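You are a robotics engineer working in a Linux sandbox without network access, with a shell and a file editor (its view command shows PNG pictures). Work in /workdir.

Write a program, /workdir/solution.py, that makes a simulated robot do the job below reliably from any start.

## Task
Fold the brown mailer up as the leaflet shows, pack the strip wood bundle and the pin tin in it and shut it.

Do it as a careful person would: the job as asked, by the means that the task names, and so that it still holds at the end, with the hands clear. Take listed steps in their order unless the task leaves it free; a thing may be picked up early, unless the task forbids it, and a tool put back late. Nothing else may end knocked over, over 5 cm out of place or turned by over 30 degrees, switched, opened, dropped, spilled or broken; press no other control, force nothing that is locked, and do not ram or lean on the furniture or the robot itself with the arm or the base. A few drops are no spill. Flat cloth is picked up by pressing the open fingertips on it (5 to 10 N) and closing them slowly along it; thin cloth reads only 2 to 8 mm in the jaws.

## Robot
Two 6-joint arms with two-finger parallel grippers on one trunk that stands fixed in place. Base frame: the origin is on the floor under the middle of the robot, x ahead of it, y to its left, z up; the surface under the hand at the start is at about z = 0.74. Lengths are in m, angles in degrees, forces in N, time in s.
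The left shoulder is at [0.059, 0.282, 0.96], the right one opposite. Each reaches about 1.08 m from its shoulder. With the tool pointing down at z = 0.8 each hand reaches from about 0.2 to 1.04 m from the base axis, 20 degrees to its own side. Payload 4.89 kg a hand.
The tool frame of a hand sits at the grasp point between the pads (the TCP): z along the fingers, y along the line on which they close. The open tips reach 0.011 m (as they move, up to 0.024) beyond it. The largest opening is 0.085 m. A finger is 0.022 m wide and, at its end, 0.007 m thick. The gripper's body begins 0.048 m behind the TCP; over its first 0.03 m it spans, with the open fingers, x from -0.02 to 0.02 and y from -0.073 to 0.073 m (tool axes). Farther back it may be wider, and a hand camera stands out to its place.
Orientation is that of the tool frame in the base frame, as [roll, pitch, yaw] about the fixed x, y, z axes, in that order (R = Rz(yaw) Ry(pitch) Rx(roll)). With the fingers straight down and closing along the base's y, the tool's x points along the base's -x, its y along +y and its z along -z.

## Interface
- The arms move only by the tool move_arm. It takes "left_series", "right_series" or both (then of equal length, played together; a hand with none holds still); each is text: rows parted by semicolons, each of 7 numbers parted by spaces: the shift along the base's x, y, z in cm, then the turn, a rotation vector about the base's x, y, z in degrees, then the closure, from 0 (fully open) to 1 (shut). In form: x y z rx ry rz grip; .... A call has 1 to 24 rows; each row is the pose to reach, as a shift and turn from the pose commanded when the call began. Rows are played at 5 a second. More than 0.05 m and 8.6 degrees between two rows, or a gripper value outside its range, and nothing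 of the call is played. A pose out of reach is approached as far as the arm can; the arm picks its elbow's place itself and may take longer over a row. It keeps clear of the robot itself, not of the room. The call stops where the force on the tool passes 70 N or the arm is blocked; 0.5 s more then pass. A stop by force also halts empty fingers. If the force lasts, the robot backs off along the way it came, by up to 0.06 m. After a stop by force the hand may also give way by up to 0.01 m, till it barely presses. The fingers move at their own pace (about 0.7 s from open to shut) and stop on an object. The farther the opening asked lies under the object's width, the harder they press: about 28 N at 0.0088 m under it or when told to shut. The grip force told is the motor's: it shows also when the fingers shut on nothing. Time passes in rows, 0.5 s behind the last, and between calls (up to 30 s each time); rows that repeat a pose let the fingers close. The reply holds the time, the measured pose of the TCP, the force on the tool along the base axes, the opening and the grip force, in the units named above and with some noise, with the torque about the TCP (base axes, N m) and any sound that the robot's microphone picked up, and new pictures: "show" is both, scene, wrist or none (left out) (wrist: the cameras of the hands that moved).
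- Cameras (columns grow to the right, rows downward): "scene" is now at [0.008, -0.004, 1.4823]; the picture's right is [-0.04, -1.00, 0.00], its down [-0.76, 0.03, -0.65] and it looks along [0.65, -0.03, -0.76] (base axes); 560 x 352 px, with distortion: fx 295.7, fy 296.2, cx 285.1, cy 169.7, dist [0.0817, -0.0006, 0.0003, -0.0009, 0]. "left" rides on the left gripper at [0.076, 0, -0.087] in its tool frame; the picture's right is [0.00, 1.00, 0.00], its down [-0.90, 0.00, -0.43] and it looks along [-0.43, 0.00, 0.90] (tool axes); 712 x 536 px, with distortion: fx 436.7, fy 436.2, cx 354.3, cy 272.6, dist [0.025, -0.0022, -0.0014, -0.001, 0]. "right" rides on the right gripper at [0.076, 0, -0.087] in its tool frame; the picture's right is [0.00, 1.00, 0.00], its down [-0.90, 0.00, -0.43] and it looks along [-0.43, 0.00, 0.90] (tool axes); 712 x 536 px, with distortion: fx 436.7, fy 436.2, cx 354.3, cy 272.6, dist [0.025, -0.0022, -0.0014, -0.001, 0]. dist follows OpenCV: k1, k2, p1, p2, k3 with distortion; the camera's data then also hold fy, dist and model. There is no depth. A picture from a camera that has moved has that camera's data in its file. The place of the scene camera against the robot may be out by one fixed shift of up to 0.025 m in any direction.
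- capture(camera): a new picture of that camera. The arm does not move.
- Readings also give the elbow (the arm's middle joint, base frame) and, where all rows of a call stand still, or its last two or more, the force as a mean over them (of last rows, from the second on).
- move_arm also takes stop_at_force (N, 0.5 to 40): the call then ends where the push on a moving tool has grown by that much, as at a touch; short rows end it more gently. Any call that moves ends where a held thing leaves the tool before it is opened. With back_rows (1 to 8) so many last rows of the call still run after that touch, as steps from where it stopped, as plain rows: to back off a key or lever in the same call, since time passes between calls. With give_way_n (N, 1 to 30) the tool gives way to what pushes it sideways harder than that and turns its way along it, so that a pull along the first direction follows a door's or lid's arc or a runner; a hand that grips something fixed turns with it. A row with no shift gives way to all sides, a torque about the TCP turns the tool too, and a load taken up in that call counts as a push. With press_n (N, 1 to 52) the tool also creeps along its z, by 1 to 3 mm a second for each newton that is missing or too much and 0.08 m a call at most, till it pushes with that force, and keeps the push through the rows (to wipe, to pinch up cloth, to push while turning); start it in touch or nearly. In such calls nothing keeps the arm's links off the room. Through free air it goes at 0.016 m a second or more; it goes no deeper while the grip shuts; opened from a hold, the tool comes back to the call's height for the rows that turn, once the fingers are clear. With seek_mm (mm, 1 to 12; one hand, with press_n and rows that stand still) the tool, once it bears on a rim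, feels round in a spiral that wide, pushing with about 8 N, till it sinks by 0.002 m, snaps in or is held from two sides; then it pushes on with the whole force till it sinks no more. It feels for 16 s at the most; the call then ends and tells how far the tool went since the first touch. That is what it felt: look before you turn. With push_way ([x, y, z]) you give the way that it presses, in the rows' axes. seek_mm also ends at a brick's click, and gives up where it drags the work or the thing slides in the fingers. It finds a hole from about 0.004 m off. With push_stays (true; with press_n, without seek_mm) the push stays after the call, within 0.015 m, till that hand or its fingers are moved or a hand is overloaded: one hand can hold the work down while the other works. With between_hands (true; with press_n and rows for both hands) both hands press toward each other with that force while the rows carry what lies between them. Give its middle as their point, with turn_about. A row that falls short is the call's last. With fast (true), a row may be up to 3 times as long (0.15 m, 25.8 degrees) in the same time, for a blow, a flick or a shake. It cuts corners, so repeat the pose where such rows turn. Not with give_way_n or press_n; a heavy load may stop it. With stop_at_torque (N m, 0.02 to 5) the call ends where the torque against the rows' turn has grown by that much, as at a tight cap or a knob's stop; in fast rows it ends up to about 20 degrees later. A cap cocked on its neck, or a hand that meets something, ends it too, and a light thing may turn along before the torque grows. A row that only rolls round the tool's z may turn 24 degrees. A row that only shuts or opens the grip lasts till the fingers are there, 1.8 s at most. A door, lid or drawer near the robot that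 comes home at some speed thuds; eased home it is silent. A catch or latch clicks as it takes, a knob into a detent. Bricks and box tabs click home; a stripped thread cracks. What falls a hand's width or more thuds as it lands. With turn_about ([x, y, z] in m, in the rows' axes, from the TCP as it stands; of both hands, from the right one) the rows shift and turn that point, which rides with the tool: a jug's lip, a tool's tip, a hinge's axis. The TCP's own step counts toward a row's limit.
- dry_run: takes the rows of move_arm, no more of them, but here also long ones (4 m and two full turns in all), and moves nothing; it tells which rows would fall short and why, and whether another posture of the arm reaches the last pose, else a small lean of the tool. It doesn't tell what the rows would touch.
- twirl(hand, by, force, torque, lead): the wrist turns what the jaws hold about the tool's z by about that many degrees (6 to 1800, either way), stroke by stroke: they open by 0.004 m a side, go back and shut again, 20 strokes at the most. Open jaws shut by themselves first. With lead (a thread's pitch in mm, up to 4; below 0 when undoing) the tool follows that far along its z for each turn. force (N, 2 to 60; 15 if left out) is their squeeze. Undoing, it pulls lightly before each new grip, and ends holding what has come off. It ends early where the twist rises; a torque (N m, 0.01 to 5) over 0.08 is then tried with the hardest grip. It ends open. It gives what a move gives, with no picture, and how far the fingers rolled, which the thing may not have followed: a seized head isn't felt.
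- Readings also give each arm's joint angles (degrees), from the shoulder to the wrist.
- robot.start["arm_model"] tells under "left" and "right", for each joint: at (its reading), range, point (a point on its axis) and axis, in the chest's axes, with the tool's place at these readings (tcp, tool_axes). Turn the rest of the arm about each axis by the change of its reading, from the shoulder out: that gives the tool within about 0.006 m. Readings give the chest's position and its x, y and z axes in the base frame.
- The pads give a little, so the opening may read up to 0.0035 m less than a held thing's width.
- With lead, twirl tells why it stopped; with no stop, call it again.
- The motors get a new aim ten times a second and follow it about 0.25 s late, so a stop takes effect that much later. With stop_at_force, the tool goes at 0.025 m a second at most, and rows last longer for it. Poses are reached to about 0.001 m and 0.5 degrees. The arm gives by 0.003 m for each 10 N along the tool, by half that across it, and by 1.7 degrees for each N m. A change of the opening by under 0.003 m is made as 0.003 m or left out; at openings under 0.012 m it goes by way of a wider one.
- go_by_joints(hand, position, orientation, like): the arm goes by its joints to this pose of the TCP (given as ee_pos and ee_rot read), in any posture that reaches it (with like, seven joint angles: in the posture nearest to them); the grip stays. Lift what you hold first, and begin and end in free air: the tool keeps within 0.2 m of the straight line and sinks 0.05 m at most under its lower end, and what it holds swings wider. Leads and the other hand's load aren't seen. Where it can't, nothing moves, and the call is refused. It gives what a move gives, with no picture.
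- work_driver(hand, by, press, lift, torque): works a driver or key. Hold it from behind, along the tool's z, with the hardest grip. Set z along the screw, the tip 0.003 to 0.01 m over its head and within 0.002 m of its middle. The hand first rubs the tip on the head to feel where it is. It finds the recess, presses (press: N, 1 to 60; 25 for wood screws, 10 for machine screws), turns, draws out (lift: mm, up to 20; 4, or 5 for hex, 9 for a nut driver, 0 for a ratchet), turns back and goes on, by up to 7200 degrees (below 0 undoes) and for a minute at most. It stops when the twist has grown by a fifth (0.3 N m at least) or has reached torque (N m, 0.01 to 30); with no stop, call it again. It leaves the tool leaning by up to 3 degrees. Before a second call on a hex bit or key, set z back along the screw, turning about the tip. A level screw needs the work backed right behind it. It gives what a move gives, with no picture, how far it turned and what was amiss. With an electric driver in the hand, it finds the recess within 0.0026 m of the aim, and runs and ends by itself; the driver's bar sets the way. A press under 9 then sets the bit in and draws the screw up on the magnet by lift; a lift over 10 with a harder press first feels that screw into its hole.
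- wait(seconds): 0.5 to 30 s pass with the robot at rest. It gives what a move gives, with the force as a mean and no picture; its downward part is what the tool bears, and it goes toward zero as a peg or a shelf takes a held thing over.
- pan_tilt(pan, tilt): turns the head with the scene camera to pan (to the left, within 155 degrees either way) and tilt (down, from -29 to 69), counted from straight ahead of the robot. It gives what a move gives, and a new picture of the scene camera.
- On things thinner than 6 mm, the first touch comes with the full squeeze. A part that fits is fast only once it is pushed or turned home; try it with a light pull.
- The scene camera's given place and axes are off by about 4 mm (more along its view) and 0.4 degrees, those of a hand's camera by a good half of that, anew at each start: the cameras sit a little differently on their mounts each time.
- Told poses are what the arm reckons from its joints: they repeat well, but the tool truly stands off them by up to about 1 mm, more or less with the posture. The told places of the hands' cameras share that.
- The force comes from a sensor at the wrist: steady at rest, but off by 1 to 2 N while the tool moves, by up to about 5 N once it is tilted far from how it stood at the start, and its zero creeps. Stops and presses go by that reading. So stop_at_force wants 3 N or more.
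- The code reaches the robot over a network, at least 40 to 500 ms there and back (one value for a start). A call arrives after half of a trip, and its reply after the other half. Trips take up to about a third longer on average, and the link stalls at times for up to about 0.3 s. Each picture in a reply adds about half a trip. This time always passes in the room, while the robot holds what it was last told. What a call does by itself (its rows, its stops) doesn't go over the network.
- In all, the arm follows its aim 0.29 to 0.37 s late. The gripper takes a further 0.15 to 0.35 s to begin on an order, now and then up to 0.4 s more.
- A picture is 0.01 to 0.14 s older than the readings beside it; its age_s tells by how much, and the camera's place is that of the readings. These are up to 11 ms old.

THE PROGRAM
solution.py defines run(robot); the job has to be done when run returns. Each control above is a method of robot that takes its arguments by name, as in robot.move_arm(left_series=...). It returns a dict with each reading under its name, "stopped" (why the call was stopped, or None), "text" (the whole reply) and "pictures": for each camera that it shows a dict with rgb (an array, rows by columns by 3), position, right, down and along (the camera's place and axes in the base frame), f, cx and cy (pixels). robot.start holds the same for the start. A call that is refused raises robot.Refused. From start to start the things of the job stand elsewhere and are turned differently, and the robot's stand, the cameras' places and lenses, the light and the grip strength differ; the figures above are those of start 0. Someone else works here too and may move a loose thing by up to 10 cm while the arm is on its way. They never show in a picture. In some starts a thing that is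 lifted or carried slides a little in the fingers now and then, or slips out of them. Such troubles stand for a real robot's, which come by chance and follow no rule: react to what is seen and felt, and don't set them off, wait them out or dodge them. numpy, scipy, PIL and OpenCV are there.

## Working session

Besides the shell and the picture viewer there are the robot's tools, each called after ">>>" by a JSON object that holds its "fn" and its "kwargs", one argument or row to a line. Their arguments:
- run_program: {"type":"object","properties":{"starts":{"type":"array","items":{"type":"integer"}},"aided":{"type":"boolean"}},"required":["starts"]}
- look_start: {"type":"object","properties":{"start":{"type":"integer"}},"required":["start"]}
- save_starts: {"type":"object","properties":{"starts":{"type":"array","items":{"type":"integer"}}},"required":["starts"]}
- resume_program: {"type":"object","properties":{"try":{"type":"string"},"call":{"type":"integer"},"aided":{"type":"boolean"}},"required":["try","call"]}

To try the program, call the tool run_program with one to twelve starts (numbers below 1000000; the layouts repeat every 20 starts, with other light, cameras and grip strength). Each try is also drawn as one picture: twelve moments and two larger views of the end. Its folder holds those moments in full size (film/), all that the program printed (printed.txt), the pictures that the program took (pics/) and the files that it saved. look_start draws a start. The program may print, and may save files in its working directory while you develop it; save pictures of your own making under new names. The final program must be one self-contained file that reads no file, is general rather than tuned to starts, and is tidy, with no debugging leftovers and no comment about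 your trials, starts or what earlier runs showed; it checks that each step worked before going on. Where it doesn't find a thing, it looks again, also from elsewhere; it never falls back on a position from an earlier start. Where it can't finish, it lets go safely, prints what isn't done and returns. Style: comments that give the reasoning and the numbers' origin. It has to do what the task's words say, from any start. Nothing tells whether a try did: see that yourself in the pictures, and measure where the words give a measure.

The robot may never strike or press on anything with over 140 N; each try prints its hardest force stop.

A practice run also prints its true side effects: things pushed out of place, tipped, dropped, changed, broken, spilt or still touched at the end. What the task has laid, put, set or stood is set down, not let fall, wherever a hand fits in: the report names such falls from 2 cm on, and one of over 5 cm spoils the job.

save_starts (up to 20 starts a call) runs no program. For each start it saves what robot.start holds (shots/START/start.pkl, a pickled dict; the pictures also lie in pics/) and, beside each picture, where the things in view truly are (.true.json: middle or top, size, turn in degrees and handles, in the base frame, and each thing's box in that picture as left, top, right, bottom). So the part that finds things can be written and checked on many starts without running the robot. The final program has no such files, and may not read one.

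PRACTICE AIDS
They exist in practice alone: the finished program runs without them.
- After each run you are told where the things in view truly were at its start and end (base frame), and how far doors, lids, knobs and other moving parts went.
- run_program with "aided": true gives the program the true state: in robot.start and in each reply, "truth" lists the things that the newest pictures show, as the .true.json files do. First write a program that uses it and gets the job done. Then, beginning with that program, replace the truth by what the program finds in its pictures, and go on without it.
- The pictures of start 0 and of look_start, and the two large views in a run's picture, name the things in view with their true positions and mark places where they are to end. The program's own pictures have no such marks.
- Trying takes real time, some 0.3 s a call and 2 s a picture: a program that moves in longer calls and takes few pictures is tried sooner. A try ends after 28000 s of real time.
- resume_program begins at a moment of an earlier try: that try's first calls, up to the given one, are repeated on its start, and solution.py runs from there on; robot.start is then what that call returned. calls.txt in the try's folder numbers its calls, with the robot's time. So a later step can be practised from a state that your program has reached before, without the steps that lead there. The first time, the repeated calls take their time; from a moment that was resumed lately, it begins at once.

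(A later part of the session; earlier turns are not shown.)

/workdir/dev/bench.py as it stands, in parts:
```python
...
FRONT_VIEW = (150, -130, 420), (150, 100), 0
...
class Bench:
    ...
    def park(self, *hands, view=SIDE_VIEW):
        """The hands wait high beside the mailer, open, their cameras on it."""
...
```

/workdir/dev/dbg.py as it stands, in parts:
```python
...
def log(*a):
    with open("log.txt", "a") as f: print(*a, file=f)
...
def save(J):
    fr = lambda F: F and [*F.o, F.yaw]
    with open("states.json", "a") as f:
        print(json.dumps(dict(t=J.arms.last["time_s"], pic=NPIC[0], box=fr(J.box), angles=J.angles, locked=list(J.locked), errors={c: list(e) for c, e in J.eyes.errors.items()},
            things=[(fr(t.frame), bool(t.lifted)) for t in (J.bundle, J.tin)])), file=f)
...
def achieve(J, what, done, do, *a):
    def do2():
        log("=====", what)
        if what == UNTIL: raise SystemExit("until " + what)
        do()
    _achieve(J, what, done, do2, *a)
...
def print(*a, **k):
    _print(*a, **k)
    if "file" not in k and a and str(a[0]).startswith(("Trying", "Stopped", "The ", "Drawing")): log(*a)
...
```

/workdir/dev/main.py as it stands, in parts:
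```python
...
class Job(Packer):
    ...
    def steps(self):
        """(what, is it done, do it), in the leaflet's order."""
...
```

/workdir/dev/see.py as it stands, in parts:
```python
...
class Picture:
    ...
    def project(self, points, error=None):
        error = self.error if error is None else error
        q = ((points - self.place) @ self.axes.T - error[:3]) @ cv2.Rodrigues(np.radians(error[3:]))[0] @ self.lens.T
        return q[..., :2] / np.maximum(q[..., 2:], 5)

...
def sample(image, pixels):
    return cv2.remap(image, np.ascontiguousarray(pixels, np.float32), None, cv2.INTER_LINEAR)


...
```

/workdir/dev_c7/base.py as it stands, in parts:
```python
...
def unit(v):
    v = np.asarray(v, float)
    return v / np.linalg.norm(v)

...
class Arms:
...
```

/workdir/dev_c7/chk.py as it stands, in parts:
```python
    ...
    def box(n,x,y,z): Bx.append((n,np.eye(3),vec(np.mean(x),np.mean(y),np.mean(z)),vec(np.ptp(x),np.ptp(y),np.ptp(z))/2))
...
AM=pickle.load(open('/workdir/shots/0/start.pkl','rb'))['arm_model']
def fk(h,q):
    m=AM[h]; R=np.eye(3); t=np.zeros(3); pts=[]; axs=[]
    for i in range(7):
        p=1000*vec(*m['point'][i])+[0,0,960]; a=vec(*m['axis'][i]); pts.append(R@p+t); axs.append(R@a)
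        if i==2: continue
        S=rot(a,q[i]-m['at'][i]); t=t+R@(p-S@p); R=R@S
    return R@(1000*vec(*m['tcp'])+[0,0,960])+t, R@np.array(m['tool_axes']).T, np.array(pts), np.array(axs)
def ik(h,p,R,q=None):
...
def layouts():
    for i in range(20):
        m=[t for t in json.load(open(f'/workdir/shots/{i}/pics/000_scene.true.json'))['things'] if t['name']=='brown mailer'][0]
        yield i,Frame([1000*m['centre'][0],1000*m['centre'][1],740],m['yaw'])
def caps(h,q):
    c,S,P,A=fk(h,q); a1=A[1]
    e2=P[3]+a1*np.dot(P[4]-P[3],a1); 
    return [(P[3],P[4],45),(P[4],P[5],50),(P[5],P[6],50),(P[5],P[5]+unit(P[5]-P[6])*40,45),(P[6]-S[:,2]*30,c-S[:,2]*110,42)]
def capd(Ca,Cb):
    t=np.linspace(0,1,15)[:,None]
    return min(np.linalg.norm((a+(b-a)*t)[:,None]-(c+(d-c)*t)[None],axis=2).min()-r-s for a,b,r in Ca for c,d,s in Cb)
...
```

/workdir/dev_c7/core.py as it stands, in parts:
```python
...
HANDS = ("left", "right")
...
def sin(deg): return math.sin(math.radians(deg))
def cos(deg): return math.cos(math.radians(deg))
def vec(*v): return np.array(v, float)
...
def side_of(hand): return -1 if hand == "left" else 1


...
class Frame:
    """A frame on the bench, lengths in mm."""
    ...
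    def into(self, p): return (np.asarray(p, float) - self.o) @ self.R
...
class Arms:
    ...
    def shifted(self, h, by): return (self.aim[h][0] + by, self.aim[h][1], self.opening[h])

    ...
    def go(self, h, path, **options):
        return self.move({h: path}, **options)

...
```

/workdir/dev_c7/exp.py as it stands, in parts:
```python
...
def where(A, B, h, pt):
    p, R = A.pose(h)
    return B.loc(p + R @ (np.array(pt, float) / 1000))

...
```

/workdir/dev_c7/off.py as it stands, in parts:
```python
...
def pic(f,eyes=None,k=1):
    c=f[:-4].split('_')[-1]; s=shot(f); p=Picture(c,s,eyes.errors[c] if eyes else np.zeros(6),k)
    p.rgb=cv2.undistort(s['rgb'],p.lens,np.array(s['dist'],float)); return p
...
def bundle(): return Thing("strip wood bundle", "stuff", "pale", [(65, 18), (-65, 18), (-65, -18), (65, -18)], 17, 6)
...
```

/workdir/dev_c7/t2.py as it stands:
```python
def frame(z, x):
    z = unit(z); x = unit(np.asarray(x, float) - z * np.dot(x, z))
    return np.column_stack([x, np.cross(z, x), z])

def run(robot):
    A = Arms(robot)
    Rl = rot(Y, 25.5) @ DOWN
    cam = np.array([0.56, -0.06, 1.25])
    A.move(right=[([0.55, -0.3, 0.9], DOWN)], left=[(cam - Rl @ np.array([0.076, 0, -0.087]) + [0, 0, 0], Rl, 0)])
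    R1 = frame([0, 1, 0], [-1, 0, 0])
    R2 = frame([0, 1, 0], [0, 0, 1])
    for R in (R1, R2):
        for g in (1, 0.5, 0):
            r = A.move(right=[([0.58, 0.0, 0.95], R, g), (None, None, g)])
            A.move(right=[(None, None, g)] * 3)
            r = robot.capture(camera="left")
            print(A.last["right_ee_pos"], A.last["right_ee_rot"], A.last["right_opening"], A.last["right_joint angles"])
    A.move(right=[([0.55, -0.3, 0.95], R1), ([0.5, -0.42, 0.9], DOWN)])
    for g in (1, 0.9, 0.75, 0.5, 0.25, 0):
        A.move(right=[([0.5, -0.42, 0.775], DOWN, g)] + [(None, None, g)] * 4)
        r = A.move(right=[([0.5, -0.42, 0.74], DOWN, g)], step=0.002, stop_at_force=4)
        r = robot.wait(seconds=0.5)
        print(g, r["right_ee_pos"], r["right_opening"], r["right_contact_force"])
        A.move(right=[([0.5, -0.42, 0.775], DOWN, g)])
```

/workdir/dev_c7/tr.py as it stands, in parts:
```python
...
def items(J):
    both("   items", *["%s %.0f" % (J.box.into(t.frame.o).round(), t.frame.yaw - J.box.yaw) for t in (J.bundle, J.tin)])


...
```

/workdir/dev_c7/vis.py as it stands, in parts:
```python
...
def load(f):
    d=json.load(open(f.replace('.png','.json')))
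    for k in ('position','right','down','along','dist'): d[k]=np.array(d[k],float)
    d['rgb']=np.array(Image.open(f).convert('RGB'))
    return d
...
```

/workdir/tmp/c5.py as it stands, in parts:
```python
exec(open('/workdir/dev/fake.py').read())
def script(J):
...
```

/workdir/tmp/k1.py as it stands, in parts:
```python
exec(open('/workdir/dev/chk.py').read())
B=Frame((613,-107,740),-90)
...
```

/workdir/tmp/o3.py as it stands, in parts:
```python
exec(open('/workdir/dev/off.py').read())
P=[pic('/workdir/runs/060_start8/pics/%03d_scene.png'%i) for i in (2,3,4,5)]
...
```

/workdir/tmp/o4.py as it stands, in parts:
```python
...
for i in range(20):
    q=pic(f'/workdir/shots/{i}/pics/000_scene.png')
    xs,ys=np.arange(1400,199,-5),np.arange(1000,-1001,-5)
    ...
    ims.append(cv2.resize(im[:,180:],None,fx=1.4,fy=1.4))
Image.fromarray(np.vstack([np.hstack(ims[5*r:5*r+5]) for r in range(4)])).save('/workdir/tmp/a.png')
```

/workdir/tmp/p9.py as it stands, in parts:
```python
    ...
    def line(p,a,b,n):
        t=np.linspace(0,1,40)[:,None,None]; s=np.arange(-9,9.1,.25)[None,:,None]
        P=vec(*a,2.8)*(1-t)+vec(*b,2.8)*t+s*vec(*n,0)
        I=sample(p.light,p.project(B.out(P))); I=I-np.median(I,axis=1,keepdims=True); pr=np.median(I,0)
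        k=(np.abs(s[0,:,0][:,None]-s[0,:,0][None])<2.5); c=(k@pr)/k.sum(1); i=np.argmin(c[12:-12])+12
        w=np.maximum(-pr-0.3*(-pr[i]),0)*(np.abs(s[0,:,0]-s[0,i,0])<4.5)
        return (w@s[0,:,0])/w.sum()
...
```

```bash
cd /workdir; cat dev/see.py
```

```text
# ---------------------------------------------------------------- seeing
class Picture:
    """A picture freed of its lens's distortion, with maps from -1 (no) to 1 (yes) of what each pixel shows."""

    def __init__(self, camera, shot, error, shrink=1):
        self.camera, self.error = camera, error
        self.place, self.axes = 1000 * vec(*shot["position"]), vec(shot["right"], shot["down"], shot["along"])
        lens = vec((shot["f"], 0, shot["cx"]), (0, shot.get("fy", shot["f"]), shot["cy"]), (0, 0, 1))
        self.lens = lens / vec(shrink, shrink, 1)[:, None]
        raw = cv2.blur(np.asarray(shot["rgb"], np.float32), (shrink, shrink))
        size = raw.shape[1] // shrink, raw.shape[0] // shrink
        grid = cv2.initUndistortRectifyMap(lens, vec(*shot.get("dist", [0] * 5)), None, self.lens, size, cv2.CV_32F)
        rgb = cv2.remap(raw, *grid, cv2.INTER_LINEAR, borderMode=cv2.BORDER_REPLICATE)
        self.seen = np.zeros(rgb.shape[:2], np.uint8)
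        self.seen[3:-3, 3:-3] = 1
        if camera in HANDS:
            self.seen[self.fill([(finger - CAMERA) @ CAMERA_AXES.T @ self.axes + self.place for finger in FINGERS]) > 0] = 0
        coarse = cv2.blur(rgb, (9, 9))[::4, ::4]
        green = np.log(coarse + 100) @ (-0.7, 1, -0.3)
        table = np.log(np.median(coarse[green > np.percentile(green, 85)], axis=0) + 6)
        r, g, b = cv2.split(np.log(cv2.GaussianBlur(rgb, (0, 0), 0.6) + 6) - table)
        self.light = g
        self.maps = {name: np.clip(value, -1, 1) * self.seen for name, value in (
            ("card", np.minimum((r - b - 0.26) / 0.12, (r - g - 0.21) / 0.1)),
            ("stuff", (r - g - 0.16) / 0.1),
            ("blue", (b - (r + g) / 2 - 0.3) / 0.2),
            ("pale", np.minimum((0.24 - np.abs(r - b)) / 0.1, (g + 0.6) / 0.2)))}

    def project(self, points, error=None):
        error = self.error if error is None else error
        q = ((points - self.place) @ self.axes.T - error[:3]) @ cv2.Rodrigues(np.radians(error[3:]))[0] @ self.lens.T
        return q[..., :2] / np.maximum(q[..., 2:], 5)

    def ground(self, pixels, z):
        """Where the rays through these pixels meet the level z."""
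        place = self.place + self.error[:3] @ self.axes
        rays = np.c_[pixels, np.ones(len(pixels))] @ np.linalg.inv(self.lens).T @ cv2.Rodrigues(np.radians(self.error[3:]))[0].T @ self.axes
        return place + rays * (z - place[2]) / rays[:, 2:]

    def fill(self, solids):
        return paint(self.seen.shape, [self.project(solid) for solid in solids])

    def hide(self, solids):
        shown = 1 - cv2.dilate(self.fill(solids), np.ones((5, 5)))
        self.seen, self.maps = self.seen * shown, {name: image * shown for name, image in self.maps.items()}

    def score(self, clue, solids):
        return cv2.sumElems(cv2.bitwise_and(self.maps[clue], self.maps[clue], mask=self.fill(solids)))[0]

    def outline(self, shapes):
        """Points on the common outline of convex shapes, as weights of their corners, and the outward normals there."""
        mask, pixels = paint(self.seen.shape, shapes), np.concatenate(shapes)
        weights, normals, first = [np.zeros((0, len(pixels)))], [np.zeros((0, 2))], 0
        for shape in shapes:
            hull = first + cv2.convexHull(shape.astype(np.float32), returnPoints=False)[:, 0]
            first += len(shape)
            for a, b in zip(hull, np.roll(hull, -1)):
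                along = pixels[b] - pixels[a]
                n = round(min(np.linalg.norm(along), 600) / 4 + 0.1)
                if n:
                    w = np.zeros((n, len(pixels)))
                    w[:, b] = (np.arange(n) + 0.5) / n
                    w[:, a] = 1 - w[:, b]
                    weights.append(w)
                    normals.append(np.tile(unit((along[1], -along[0])), (n, 1)))
        weights, normals = np.concatenate(weights), np.concatenate(normals)
        if not len(weights):
            return weights, normals
        across = (weights @ pixels)[:, None] + normals[:, None] * vec(-4, 2, 4)[:, None]
        keep = (sample(mask, across)[:, 1:].max(1) == 0) & (sample(self.seen, across).min(1) > 0)
        return weights[keep], normals[keep]

    def border(self, clue, points, normals, most):
        """How far along the normals the clue ends, and how plainly (0 to 1)."""
        steps = np.arange(-most - 3, most + 3.1, 0.5)
        lines = points[:, None] + normals[:, None] * steps[:, None]
        sideways = normals[:, None, ::-1] * (1, -1)
        profile = np.mean([sample(self.maps[clue], lines + k * sideways) for k in (-1.3, 0, 1.3)], axis=0)
        windows = np.lib.stride_tricks.sliding_window_view(profile, 13, axis=1)
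        inner, outer = windows[..., :4].mean(2), windows[..., 9:].mean(2)
        drop = windows[..., :6].mean(2) - windows[..., 7:].mean(2) - 0.5 * (steps[6:-6] / most) ** 2
        each, best = np.arange(len(points)), drop.argmax(1)
        inner, outer = inner[each, best], outer[each, best]
        share = (windows[each, best, 4:9].mean(1) - outer) / np.maximum(inner - outer, 0.5)
        miss = steps[6 + best] + 2.5 * (share - 0.5)
        bright = sample(self.light, points[:, None] + normals[:, None] * (miss[:, None] + (-1.5, 1.5))[..., None]) @ (1, -1)
        return miss - np.clip(0.8 * (bright - 0.3), -0.8, 0.8), np.clip(np.minimum(inner, -outer) * 2, 0, 1)


def paint(size, shapes):
    mask = np.zeros(size, np.uint8)
    for shape in shapes:
        cv2.fillConvexPoly(mask, cv2.convexHull(np.round(16 * np.clip(shape, -3000, 3000)).astype(np.int32)), 1, shift=4)
    return mask


def sample(image, pixels):
    return cv2.remap(image, np.ascontiguousarray(pixels, np.float32), None, cv2.INTER_LINEAR)


def fit(pictures, clue, shapes, start, spread):
    """The figures near `start` (give or take `spread`) with which shapes(figures) match the clue's outline in the pictures,
    and the share of the outline that is then found in its place."""
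    x = start = np.asarray(start, float)
    for most in (12, 8, 5, 3, 3):
        now = shapes(x)
        nudged = [shapes(x + 0.05 * nudge) for nudge in np.eye(len(x))]
        slopes, misses, plain = [], [], []
        for k, picture in enumerate(pictures):
            pixels = np.concatenate(now[k])
            weights, normals = picture.outline(now[k])
            if len(weights):
                miss, sure = picture.border(clue, weights @ pixels, normals, most)
                slopes.append(np.column_stack([np.sum(weights @ (np.concatenate(n[k]) - pixels) * normals, axis=1) / 0.05 for n in nudged]))
                misses.append(miss)
                plain.append(sure)
        if not slopes:
            return x, 0.0
        slopes, misses, plain = map(np.concatenate, (slopes, misses, plain))
        change, hold = np.zeros(len(x)), np.asarray(spread, float) ** -2
        for _ in range(4):
            trust = plain / (1 + ((misses - slopes @ change) / (0.3 * most)) ** 2) / 4
            change = np.linalg.solve(slopes.T * trust @ slopes + np.diag(hold), slopes.T @ (trust * misses) + hold * (start - x))
        x = x + change
    return x, float(np.mean((plain > 0.5) & (np.abs(misses - slopes @ change) < 2)))


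def plan_view(picture, image, z):
    """An image in the picture's pixels as it falls on the level z, on the cells of BENCH."""
    return sample(image, picture.project(np.dstack([BENCH, np.full(BENCH.shape[:2], z)])))


def locate(picture, box, angles, swivel=180):
    """The mailer's frame to about a cell, wherever it lies: its outline at each turn is slid over the plan view."""
    view, found = plan_view(picture, picture.maps["card"], box.o[2]), []
    r = 400 // CELL
    view = np.pad(view, r)
    for yaw in box.yaw + np.arange(-swivel, swivel, 4):
        shapes = [(picture.ground(picture.project(slab), box.o[2]) - box.o)[:, :2] / CELL + r for slab in slabs(Frame(box.o, yaw), angles)]
        mask = paint((2 * r + 1, 2 * r + 1), shapes)
        _, best, _, cell = cv2.minMaxLoc(cv2.matchTemplate(view, 2 * mask.astype(np.float32) - cv2.dilate(mask, np.ones((9, 9))), cv2.TM_CCORR))
        found.append((best, yaw, cell))
    _, yaw, (i, j) = max(found)
    return Frame((*BENCH[j, i], box.o[2]), (yaw + 180) % 360 - 180)


CAMERA = vec(76, 0, -87)
CAMERA_AXES = vec((0, 1, 0), (-0.902, 0, -0.431), (-0.431, 0, 0.902))
FINGERS = [vec(*[(x * w, s * y, z) for x in (-1, 1) for w, ys, z in ((12, (39, 52), 14), (18, (39, 80), -45)) for y in ys]) for s in (-1, 1)]
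MOUTH = vec((86, 48, 60), (-86, 48, 60), (-86, -48, 60), (86, -48, 60))
TABLE = 740
CELL = 5
BENCH = np.dstack(np.meshgrid(np.arange(200, 1000, CELL), np.arange(-700, 700, CELL))).astype(float)


class Eyes:
    def __init__(self, robot):
        self.robot = robot
        self.errors = {camera: np.zeros(6) for camera in ("scene", *HANDS)}

    def capture(self, camera, shrink=1):
        return Picture(camera, self.robot.capture(camera=camera)["pictures"][camera], self.errors[camera], shrink)

    def calibrate(self, pictures, box, angles):
        cameras = list(self.errors)

        def shapes(x):
            solids = slabs(Frame((x[0], x[1], box.o[2]), x[2]), angles)
            errors = dict(zip(cameras, x[3:].reshape(-1, 6)))
            return [[picture.project(solid, errors[picture.camera]) for solid in solids] for picture in pictures]

        spread = [30, 30, 5] + [15] * 3 + [0.5] * 3 + ([2.5] * 3 + [0.3] * 3) * 2
        x, match = fit(pictures, "card", shapes, np.r_[box.o[:2], box.yaw, np.zeros(18)], spread)
        for camera, error in zip(cameras, x[3:].reshape(-1, 6)):
            self.errors[camera][:] = error
        return Frame((x[0], x[1], box.o[2]), x[2]), match


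def refine(pictures, box, angles, bent):
    def shapes(x):
        solids = slabs(Frame((x[0], x[1], box.o[2]), x[2]), dict(zip(HINGES, x[3:])))
        return [[picture.project(solid) for solid in solids] for picture in pictures]

    x, match = fit(pictures, "card", shapes, [*box.o[:2], box.yaw] + [angles[name] for name in HINGES], [10, 10, 3] + [8 if name in bent else 0.7 for name in HINGES])
    return Frame((x[0], x[1], box.o[2]), x[2]), dict(zip(HINGES, x[3:])), match


def swing(pictures, box, guesses, names):
    """Each named crease is tried over its whole swing, from each guess: the angles that cover most card and least else."""
    def worth(angles):
        solids = slabs(box, angles)
        off = np.abs([[angles[name] - guess[name] for name in names] for guess in guesses])
        return sum(picture.score("card", solids) for picture in pictures) - 10 * off.min(0).sum() - 2 * off[0].sum()

    results = []
    for angles in guesses:
        for steps in (np.arange(-120, 121, 10), np.arange(-8, 9, 4)):
            for name in names:
                angles = max(({**angles, name: np.clip(angles[name] + step, -90, 91)} for step in steps), key=worth)
        results.append(angles)
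    return max(results, key=worth)


class Thing:
    def __init__(self, name, clue, mark, outline, height, grip):
        self.name, self.clue, self.mark, self.solid, self.grip = name, clue, mark, prism(outline, height), grip
        self.length, self.width, self.height = np.ptp(self.solid, axis=0)
        self.frame, self.lifted = None, False

    def inside(self, pictures, box):
        """Where in the box frame the thing's mark is, if two pictures show it below the rim; else None."""
        rays = []
        for picture in pictures:
            mask = picture.fill([box.out(MOUTH)]) * (picture.maps[self.mark] > 0)
            mask = cv2.morphologyEx(cv2.morphologyEx(mask, cv2.MORPH_CLOSE, np.ones((3, 3))), cv2.MORPH_OPEN, np.ones((7, 7)))
            if mask.sum() < 200:
                return None
            middle = np.argwhere(mask).mean(0)[None, ::-1]
            rays.append([box.into(picture.ground(middle, box.o[2] + z)[0]) for z in range(10, 100)])
        first, second = np.array(rays)
        place = ((first + second) / 2)[np.linalg.norm(first - second, axis=1).argmin()]
        return place if place[2] < 55 else None

    def find(self, picture, mailer):
        """Where on the bench the picture shows the thing, or None."""
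        if self.clue == "stuff":
            picture.hide(mailer)
        level = TABLE + self.height / 2
        clue, light = (plan_view(picture, image, level) for image in (picture.maps[self.clue], np.clip(picture.light, -1.2, 0.3)))
        card = plan_view(picture, picture.maps["card"], level)
        found = []
        for yaw in range(0, 180 if self.length > self.width else 1, 6):
            def patch(scale, wider=0):
                return cv2.dilate(paint((41, 41), [(self.solid * scale @ rot(Z, yaw).T)[:, :2] / CELL + 20]), np.ones((2 * wider + 1,) * 2)).astype(np.float32)
            inside, around, label = patch(0.9), patch(1, 4) - patch(1, 2), patch((0.35, 0.7, 1))
            contrast = inside / inside.sum() - around / around.sum()
            score = cv2.filter2D(clue, -1, contrast)
            if self.clue == "stuff":
                score += np.minimum(cv2.filter2D(light, -1, contrast), 0) - 0.5 * np.maximum(cv2.filter2D(card, -1, label / label.sum()), 0)
            _, best, _, cell = cv2.minMaxLoc(score)
            found.append((best, yaw, cell))
        best, yaw, (i, j) = max(found)
        return self.refine([picture], Frame((*BENCH[j, i], TABLE), yaw)) if best > 1.25 else None

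    def refine(self, pictures, frame):
        def placed_at(x):
            return Frame((x[0], x[1], frame.o[2]), x[2])

        x, match = fit(pictures, self.clue, lambda x: [[picture.project(placed_at(x).out(self.solid))] for picture in pictures], (*frame.o[:2], frame.yaw), (20, 20, 10))
        return placed_at(x) if match > 0.5 else None
```

```bash
cd /workdir; cat > dev/fake.py <<'E'
# offline replay of the whole job on all layouts: reach, joint limits, arm clearance, shelf
exec(open('/workdir/dev/chk.py').read())
for _f in ('see','bench','job','pack','main'): exec(open('/workdir/dev/%s.py'%_f).read())
ROOM={0:(-740,460),1:(-740,355),2:(-805,500),3:(-735,500),4:(-820,495),5:(-795,490),6:(-740,355),7:(-750,405),8:(-730,470),9:(-755,335),10:(-745,485),11:(-765,415),12:(-790,285),13:(-780,390),14:(-805,305),15:(-725,385),16:(-740,400),17:(-820,440),18:(-740,435),19:(-720,375)}
class FakeArms(Arms):
    def __init__(self,start):
        self.last=start
        self.aim={h:Arms.pose(self,h) for h in HANDS}
        self.opening={h:85. for h in HANDS}; self.carrying=False; self.log=[]; self.tag=''; self.clicks=0; self.held=0
    def pose(self,h): return self.aim[h]
    def force(self,h): return np.zeros(3)
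    def gap(self,h): return max(self.opening[h],self.held)
    def play(self,plans,free,options):
        f=sys._getframe(1)
        while f.f_code.co_name in ("move","go","touch","press","travel","hold"): f=f.f_back
        if 'press_n' in options: self.clicks+=1
        for i in range(len(next(iter(plans.values())))):
            for h,rows in plans.items():
                p,R,self.opening[h]=rows[i]; self.aim[h]=p,R
            self.log.append((f.f_code.co_name,{h:(*self.aim[h],self.opening[h]) for h in HANDS},tuple(plans)))
    def touch(self,h,way,most,force=3):
        self.go(h,[self.shifted(h,unit(way)*most*.56)]); return True
class FakeEyes:
    def capture(self,*a): return None
class FakeRobot:
    class Refused(Exception): pass
class Replay(Job):
    def __init__(self,i,box=None):
        self.robot=FakeRobot(); self.robot.start=pickle.load(open('/workdir/shots/%d/start.pkl'%i,'rb'))
        global Arms,Eyes
        a,e=Arms,Eyes
        Job.__init__(self,self.robot)
        self.arms,self.eyes=FakeArms(self.robot.start),FakeEyes()
        T={t['name']:t for t in json.load(open(f'/workdir/shots/{i}/pics/000_scene.true.json'))['things']}
        fr=lambda t: Frame([1000*t['centre'][0],1000*t['centre'][1],740],t['yaw'])
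        self.box=fr(T['brown mailer']); self.T=T; self.where={}; self.notes=[]
        for t in (self.bundle,self.tin):
            t.frame=fr(T[t.name]); t.find=lambda *a,t=t: t.frame
    def survey(self): self.park(*HANDS,view=FRONT_VIEW); self.park(*HANDS)
    def look(self):
        self.park(*HANDS); self.angles={**self.angles,**self.expected}; self.expected={}
    def watch(self,h): pass
    def correct(self,s): pass
    def search(self,t): pass
    def packed(self,t): return self.where.get(t.name)
    def take(self,h,t,c): self.arms.held=t.width-1; Job.take(self,h,t,c)
    def carry(self,h,t,places,*a):
        Job.carry(self,h,t,places,*a); self.arms.held=0
        if t.lifted: self.where[t.name]=self.box.into(places[-1])
        else: t.frame=Frame(places[-1]*[1,1,0]+[0,0,740],t.frame.yaw); self.notes.append('aside '+t.name[:5]+str(t.frame.o[:2].round()))
    def push_back(self,h): Job.push_back(self,h); self.where[self.bundle.name]=vec(0,30,10)
    def square(self,h,goal): self.notes.append('sq%.0f,%.0f>%.0f,%.0f'%(*self.box.o[:2],*goal.o[:2])); Job.square(self,h,goal)
def boxdist(P,lo,hi):
    d=np.maximum(lo-P,P-hi); return np.linalg.norm(np.maximum(d,0),axis=1)+np.minimum(d.max(1),0)
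ANG=np.radians(np.arange(0,360,15))
def room(h,q,wall,edge):
    c,S,P,A=fk(h,q); a=A[3]*np.sign(np.dot(A[3],P[3]-P[4])); e1=unit(np.cross(a,Z)); e2=np.cross(a,e1)
    lo,hi=vec(-1000,-2000,1365),vec(edge-310,wall+240,1550)
    ring=P[3]+55*a+58*(np.cos(ANG)[:,None]*e1+np.sin(ANG)[:,None]*e2)
    t=np.linspace(0,1,12)[:,None]
    d=min([boxdist(ring,lo,hi).min()]+[boxdist(p+(r-p)*t,lo,hi).min()-w for p,r,w in caps(h,q)[1:]])
    w=min(min(p[1],r[1])-w for p,r,w in caps(h,q))-wall
    return d,w
def replay(i,cls=Replay,every=2):
    J=cls(i); J.survey()
    for step in J.steps(): J.achieve(*step,J.make_room)
    q={h:vec(*J.robot.start[h+'_joint angles']) for h in HANDS}; C={h:caps(h,q[h]) for h in HANDS}; W={}
    for k,(tag,poses,moved) in enumerate(J.arms.log):
        if k%every and k+1<len(J.arms.log) and J.arms.log[k+1][2]==moved: continue
        def note(key,val): W[key,tag+'/'+h[0]]=min(W.get((key,tag+'/'+h[0]),1e9),val)
        for h in moved:
            qq,ok=ik(h,*poses[h][:2],q[h])
            if not ok: note('elbow',-1); continue
            q[h]=qq; C[h]=caps(h,qq); rg=np.array(AM[h]['range'])
            note('elbow',abs(qq[3])); note('limit',np.minimum(qq-rg[:,0],rg[:,1]-qq)[[0,1,3,4,5,6]].min())
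            note('sing',math.degrees(math.asin(abs(sin(qq[5])))))
            note('low',min(min(a[2],b[2])-r for a,b,r in C[h][:4])-740)
            note('j1',-abs(qq[0]) if qq[0]*side_of(h)<0 else 0)
            if h=='right':
                d,w=room(h,qq,*ROOM[i]); note('shelf',d); note('wall',w)
        note('arms',capd(C['left'],C['right']))
    return J,W
def report(cls=Replay,which=range(20),keys=('shelf','wall','elbow','limit','sing','low','arms'),n=6):
    from multiprocessing import Pool
    global _f
    def _f(i):
        J,W=replay(i,cls); return J.notes,W
    with Pool(2) as p: R=p.map(_f,which)
    for i,(notes,W) in zip(which,R):
        s=sorted((v,t) for (k,t),v in W.items() if k=='shelf')[:4]
        print(i,' '.join(notes),'| shelf',' '.join('%s %.0f'%(t,v) for v,t in s))
    for key in keys:
        best={}
        for i,(notes,W) in zip(which,R):
            for (k,t),v in W.items():
                if k==key: best[t]=min(best.get(t,(1e9,)),(v,i))
        print(key,' '.join('%s %.0f@%d'%(t,*v) for t,v in sorted(best.items(),key=lambda x:x[1])[:n]))
E
cat > tmp/r1.py <<'E'
exec(open('/workdir/dev/fake.py').read())
print(fk('right',vec(-21.8,5.8,0,131.4,122.7,50.2,-21.6))[2].round())
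print(room('right',vec(-21.8,5.8,0,131.4,122.7,50.2,-21.6),*ROOM[8]))
report()
E
time OMP_NUM_THREADS=1 python3 tmp/r1.py
```

```text
[[  60. -420.  960.]
 [ 111. -292.  960.]
 [ 111. -292.  960.]
 [ 102. -429. 1383.]
 [ 350. -528. 1095.]
 [ 397. -410. 1095.]
 [ 493. -380.  996.]]
(np.float64(-12.102644095938786), np.float64(151.59633732712064))multiprocessing.pool.RemoteTraceback: 
"""
Traceback (most recent call last):
  File "<string>", line 87, in _f
  File "<string>", line 66, in replay
  File "<string>", line 102, in achieve
  File "<string>", line 77, in make_room
  File "<string>", line 111, in achieve
Mishap: four tries weren't enough to set the pin tin aside
"""

The above exception was the direct cause of the following exception:

Traceback (most recent call last):
  File "/workdir/tmp/r1.py", line 4, in <module>
    report()
    ~~~~~~^^
  File "<string>", line 88, in report
Mishap: four tries weren't enough to set the pin tin aside

real	0m21.520s
user	0m39.106s
sys	0m0.147s
```

```bash
cd /workdir; cat > tmp/r2.py <<'E'
exec(open('/workdir/dev/fake.py').read())
for i in range(20):
    J=Replay(i); B=J.box
    o=lambda n: (1000*vec(*J.T[n]['centre'])[:2])
    print(i,'box %.0f,%.0f,%.0f'%(*B.o[:2],B.yaw),'bundle',(J.bundle.frame.o-B.o)[:2].round(),'%.0f'%J.bundle.frame.yaw,'tin',(J.tin.frame.o-B.o)[:2].round(),'room',ROOM[i],[ (n,(o(n)-B.o[:2]).round().tolist()) for n in J.T if not n.startswith(('brown','pin tin','strip'))])
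E
python3 tmp/r2.py
```

```text
0 box 615,1,-133 bundle [ 96. 257.] 72 tin [  37. -358.] room (-740, 460) []
1 box 487,-27,-107 bundle [ 10. 312.] -151 tin [  53. -335.] room (-740, 355) []
2 box 632,-118,-107 bundle [ 40. 313.] -5 tin [  67. -298.] room (-805, 500) []
3 box 637,-11,-114 bundle [ 22. 295.] -28 tin [  63. -310.] room (-735, 500) []
4 box 635,-137,-92 bundle [ 89. 319.] 26 tin [  63. -324.] room (-820, 495) []
5 box 632,-63,-102 bundle [101. 294.] 104 tin [  37. -316.] room (-795, 490) []
6 box 479,11,-108 bundle [ 50. 279.] -141 tin [  83. -360.] room (-740, 355) [('leaflet', [411.0, -108.0])]
7 box 534,-75,-94 bundle [ 70. 357.] -147 tin [  38. -264.] room (-750, 405) [('leaflet', [401.0, 38.0])]
8 box 645,-105,-117 bundle [ 57. 329.] 10 tin [   4. -238.] room (-730, 470) []
9 box 499,-92,-131 bundle [ 65. 348.] -60 tin [  19. -243.] room (-755, 335) [('leaflet', [391.0, 127.0])]
10 box 698,56,-131 bundle [-29. 220.] -63 tin [  14. -399.] room (-745, 485) []
11 box 550,-4,-115 bundle [123. 255.] -5 tin [  44. -365.] room (-765, 415) []
12 box 428,-107,-125 bundle [ 85. 327.] 19 tin [  54. -258.] room (-790, 285) [('leaflet', [421.0, -74.0])]
13 box 592,-23,-120 bundle [-50. 245.] 132 tin [  21. -392.] room (-780, 390) []
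14 box 428,-46,-94 bundle [131. 271.] -21 tin [  54. -352.] room (-805, 305) []
15 box 538,-83,-93 bundle [ 57. 345.] 52 tin [  80. -263.] room (-725, 385) []
16 box 538,-11,-100 bundle [131. 280.] -150 tin [  54. -305.] room (-740, 400) []
17 box 595,-174,-100 bundle [114. 343.] -167 tin [  51. -251.] room (-820, 440) []
18 box 580,-63,-55 bundle [ 22. 313.] 82 tin [  97. -289.] room (-740, 435) []
19 box 527,-79,-65 bundle [105. 361.] -148 tin [  97. -272.] room (-720, 375) []
```

View /workdir/start0/pics/000_scene.png

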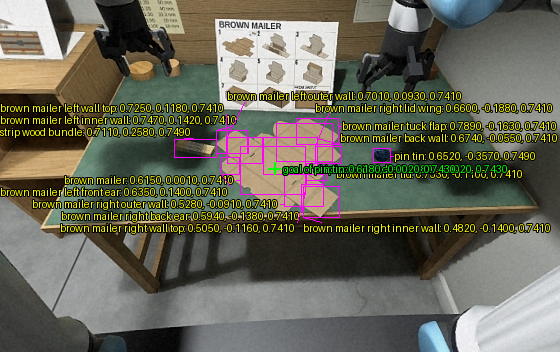

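```bash
cd /workdir; ls runs | tail -8; ls runs/057_start28 runs/057_start28/film; ls shots/0 shots/0/pics; cat dev/off.py
```

```text
057_start25
057_start27
057_start28
057_start29
057_start30
058_start28
059_start8
060_start8
runs/057_start28:
calls.txt
film
film.png
log.txt
pics
printed.txt
solution.py
states.json

runs/057_start28/film:
00_0s.png
01_7s.png
02_13s.png
03_33s.png
04_57s.png
05_85s.png
06_107s.png
07_140s.png
08_179s.png
09_234s.png
10_276s.png
11_327s.png
shots/0:
pics
start.pkl

shots/0/pics:
000_left.json
000_left.png
000_left.true.json
000_right.json
000_right.png
000_right.true.json
000_scene.json
000_scene.png
000_scene.true.json
# offline helpers for perception
import json, glob, time, sys, re, os, pickle
from PIL import Image
for f in ('core','model','see'): exec(open(f'/workdir/dev/{f}.py').read())
def shot(f):
    d=json.load(open(f.replace('.png','.json'))); d['rgb']=np.array(Image.open(f).convert('RGB')); return d
def pic(f,eyes=None,k=1):
    c=f[:-4].split('_')[-1]; s=shot(f); p=Picture(c,s,eyes.errors[c] if eyes else np.zeros(6),k)
    p.rgb=cv2.undistort(s['rgb'],p.lens,np.array(s['dist'],float)); return p
def overlay(p,solids,clue='card',k=2):
    im=cv2.resize((255*(p.rgb/255)**.7).astype(np.uint8),None,fx=k,fy=k,interpolation=cv2.INTER_CUBIC)
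    im[cv2.resize(p.seen,None,fx=k,fy=k,interpolation=cv2.INTER_NEAREST)==0]//=2
    sh=[p.project(s) for s in solids]; w,n=p.outline(sh); P=w@np.concatenate(sh); m,s=p.border(clue,P,n,4)
    for q,nn,a,b in zip(P,n,m,s):
        c=(0,0,255) if b<.5 else (0,255,0) if abs(a)<.8 else (255,0,0) if a>0 else (255,255,0)
        cv2.circle(im,tuple(np.round((q+.5)*k-.5).astype(int).tolist()),1,c,-1)
    return im
def true_box(i):
    m=[t for t in json.load(open(f'/workdir/shots/{i}/pics/000_scene.true.json'))['things'] if t['name']=='brown mailer'][0]
    return Frame([1000*m['centre'][0],1000*m['centre'][1],740],m['yaw'])
FLAT={n:0. for n in HINGES}
def bundle(): return Thing("strip wood bundle", "stuff", "pale", [(65, 18), (-65, 18), (-65, -18), (65, -18)], 17, 6)
def tin(): return Thing("pin tin", "blue", "blue", [(25 * cos(a), 25 * sin(a)) for a in range(0, 360, 30)], 18, 2.5)
def pics(run,tag):
    run=glob.glob(f'/workdir/runs/{run}*')[0]
    fs=[f for f in sorted(glob.glob(f'{run}/pics/*.png')) if not os.path.basename(f).startswith('000')]
    return [fs[int(l.split()[1])-1] for l in open(f'{run}/log.txt') if l.strip().startswith('pic') and tag in l]
def states(run): return [json.loads(l) for l in open(glob.glob(f'/workdir/runs/{run}*')[0]+'/states.json')]
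def setup(run,t):
    S=[s for s in states(run) if s['t']<=t+.6][-1]; E=Eyes(None)
    for c,e in S['errors'].items(): E.errors[c][:]=e
    return E,Frame(S['box'][:3],S['box'][3]),S['angles'],S
```

View /workdir/runs/057_start28/film.png

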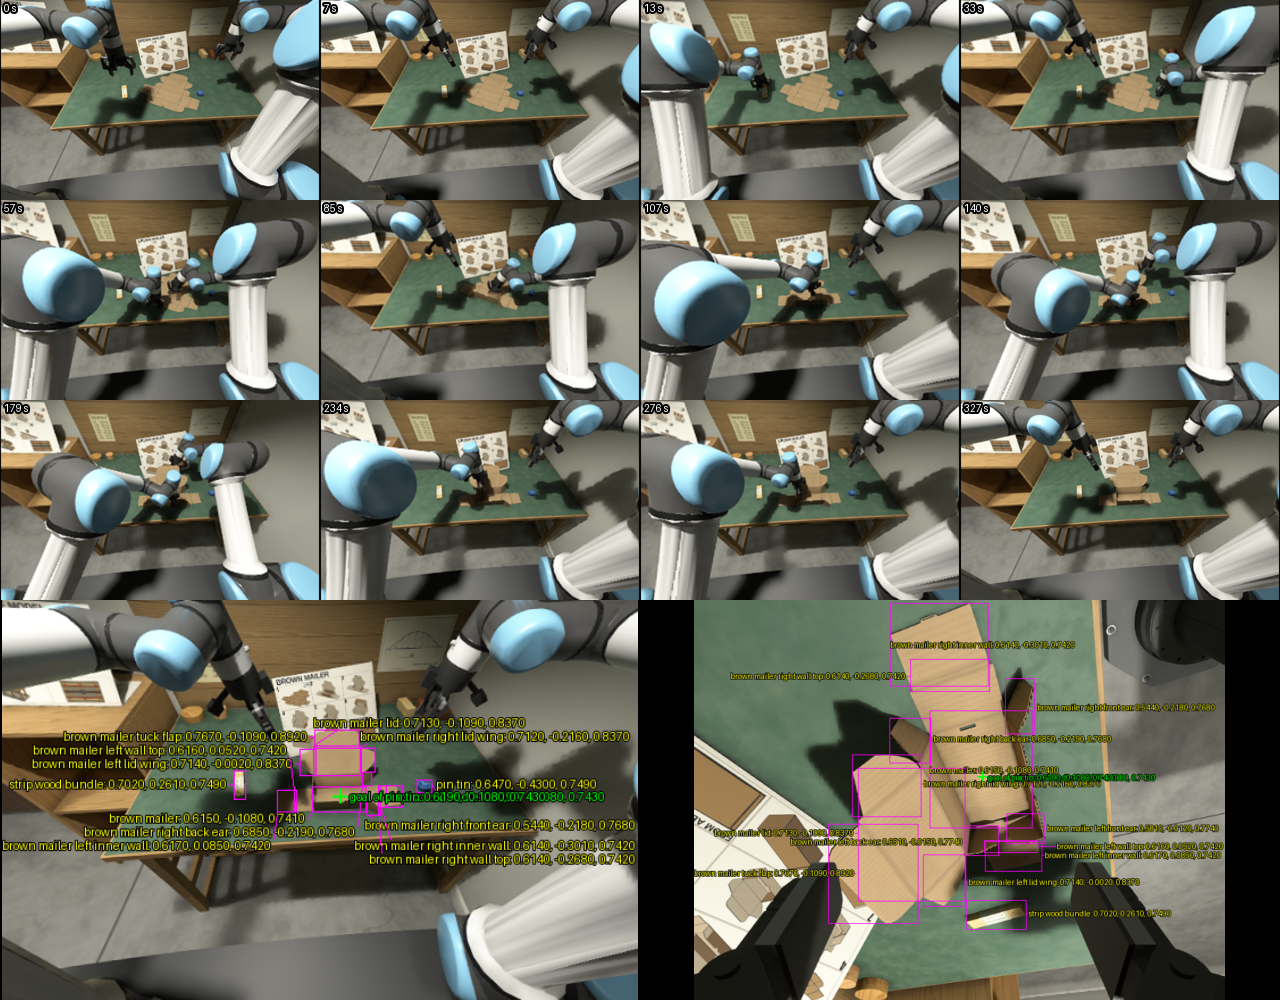

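```bash
cd /workdir; cat > tmp/p1.py <<'E'
exec(open('/workdir/dev/off.py').read())
ims=[]
for i in (0,4,12,19):
    p=pic(f'/workdir/shots/{i}/pics/000_scene.png')
    xs,ys=np.arange(1400,100,-3.),np.arange(1200,-900,-3.)
    G=np.dstack([*np.meshgrid(xs,ys,indexing='ij'),np.full((len(xs),len(ys)),740.)])
    im=sample((255*(p.rgb/255)**.6).astype(np.uint8),p.project(G)).copy()
    for y in range(-800,1201,200):
        cv2.line(im,(int((1200-y)/3),0),(int((1200-y)/3),999),(255,255,0) if y else (255,0,0),1); cv2.putText(im,str(y),(int((1200-y)/3)+2,12),0,.35,(255,255,255))
    for x in range(200,1400,200):
        cv2.line(im,(0,int((1400-x)/3)),(999,int((1400-x)/3)),(255,255,0),1); cv2.putText(im,str(x),(2,int((1400-x)/3)-2),0,.35,(255,255,255))
    ims.append(im)
Image.fromarray(np.vstack([np.hstack(ims[:2]),np.hstack(ims[2:])])).save('/workdir/tmp/a.png')
E
python3 tmp/p1.py
```

```text
(no output)
```

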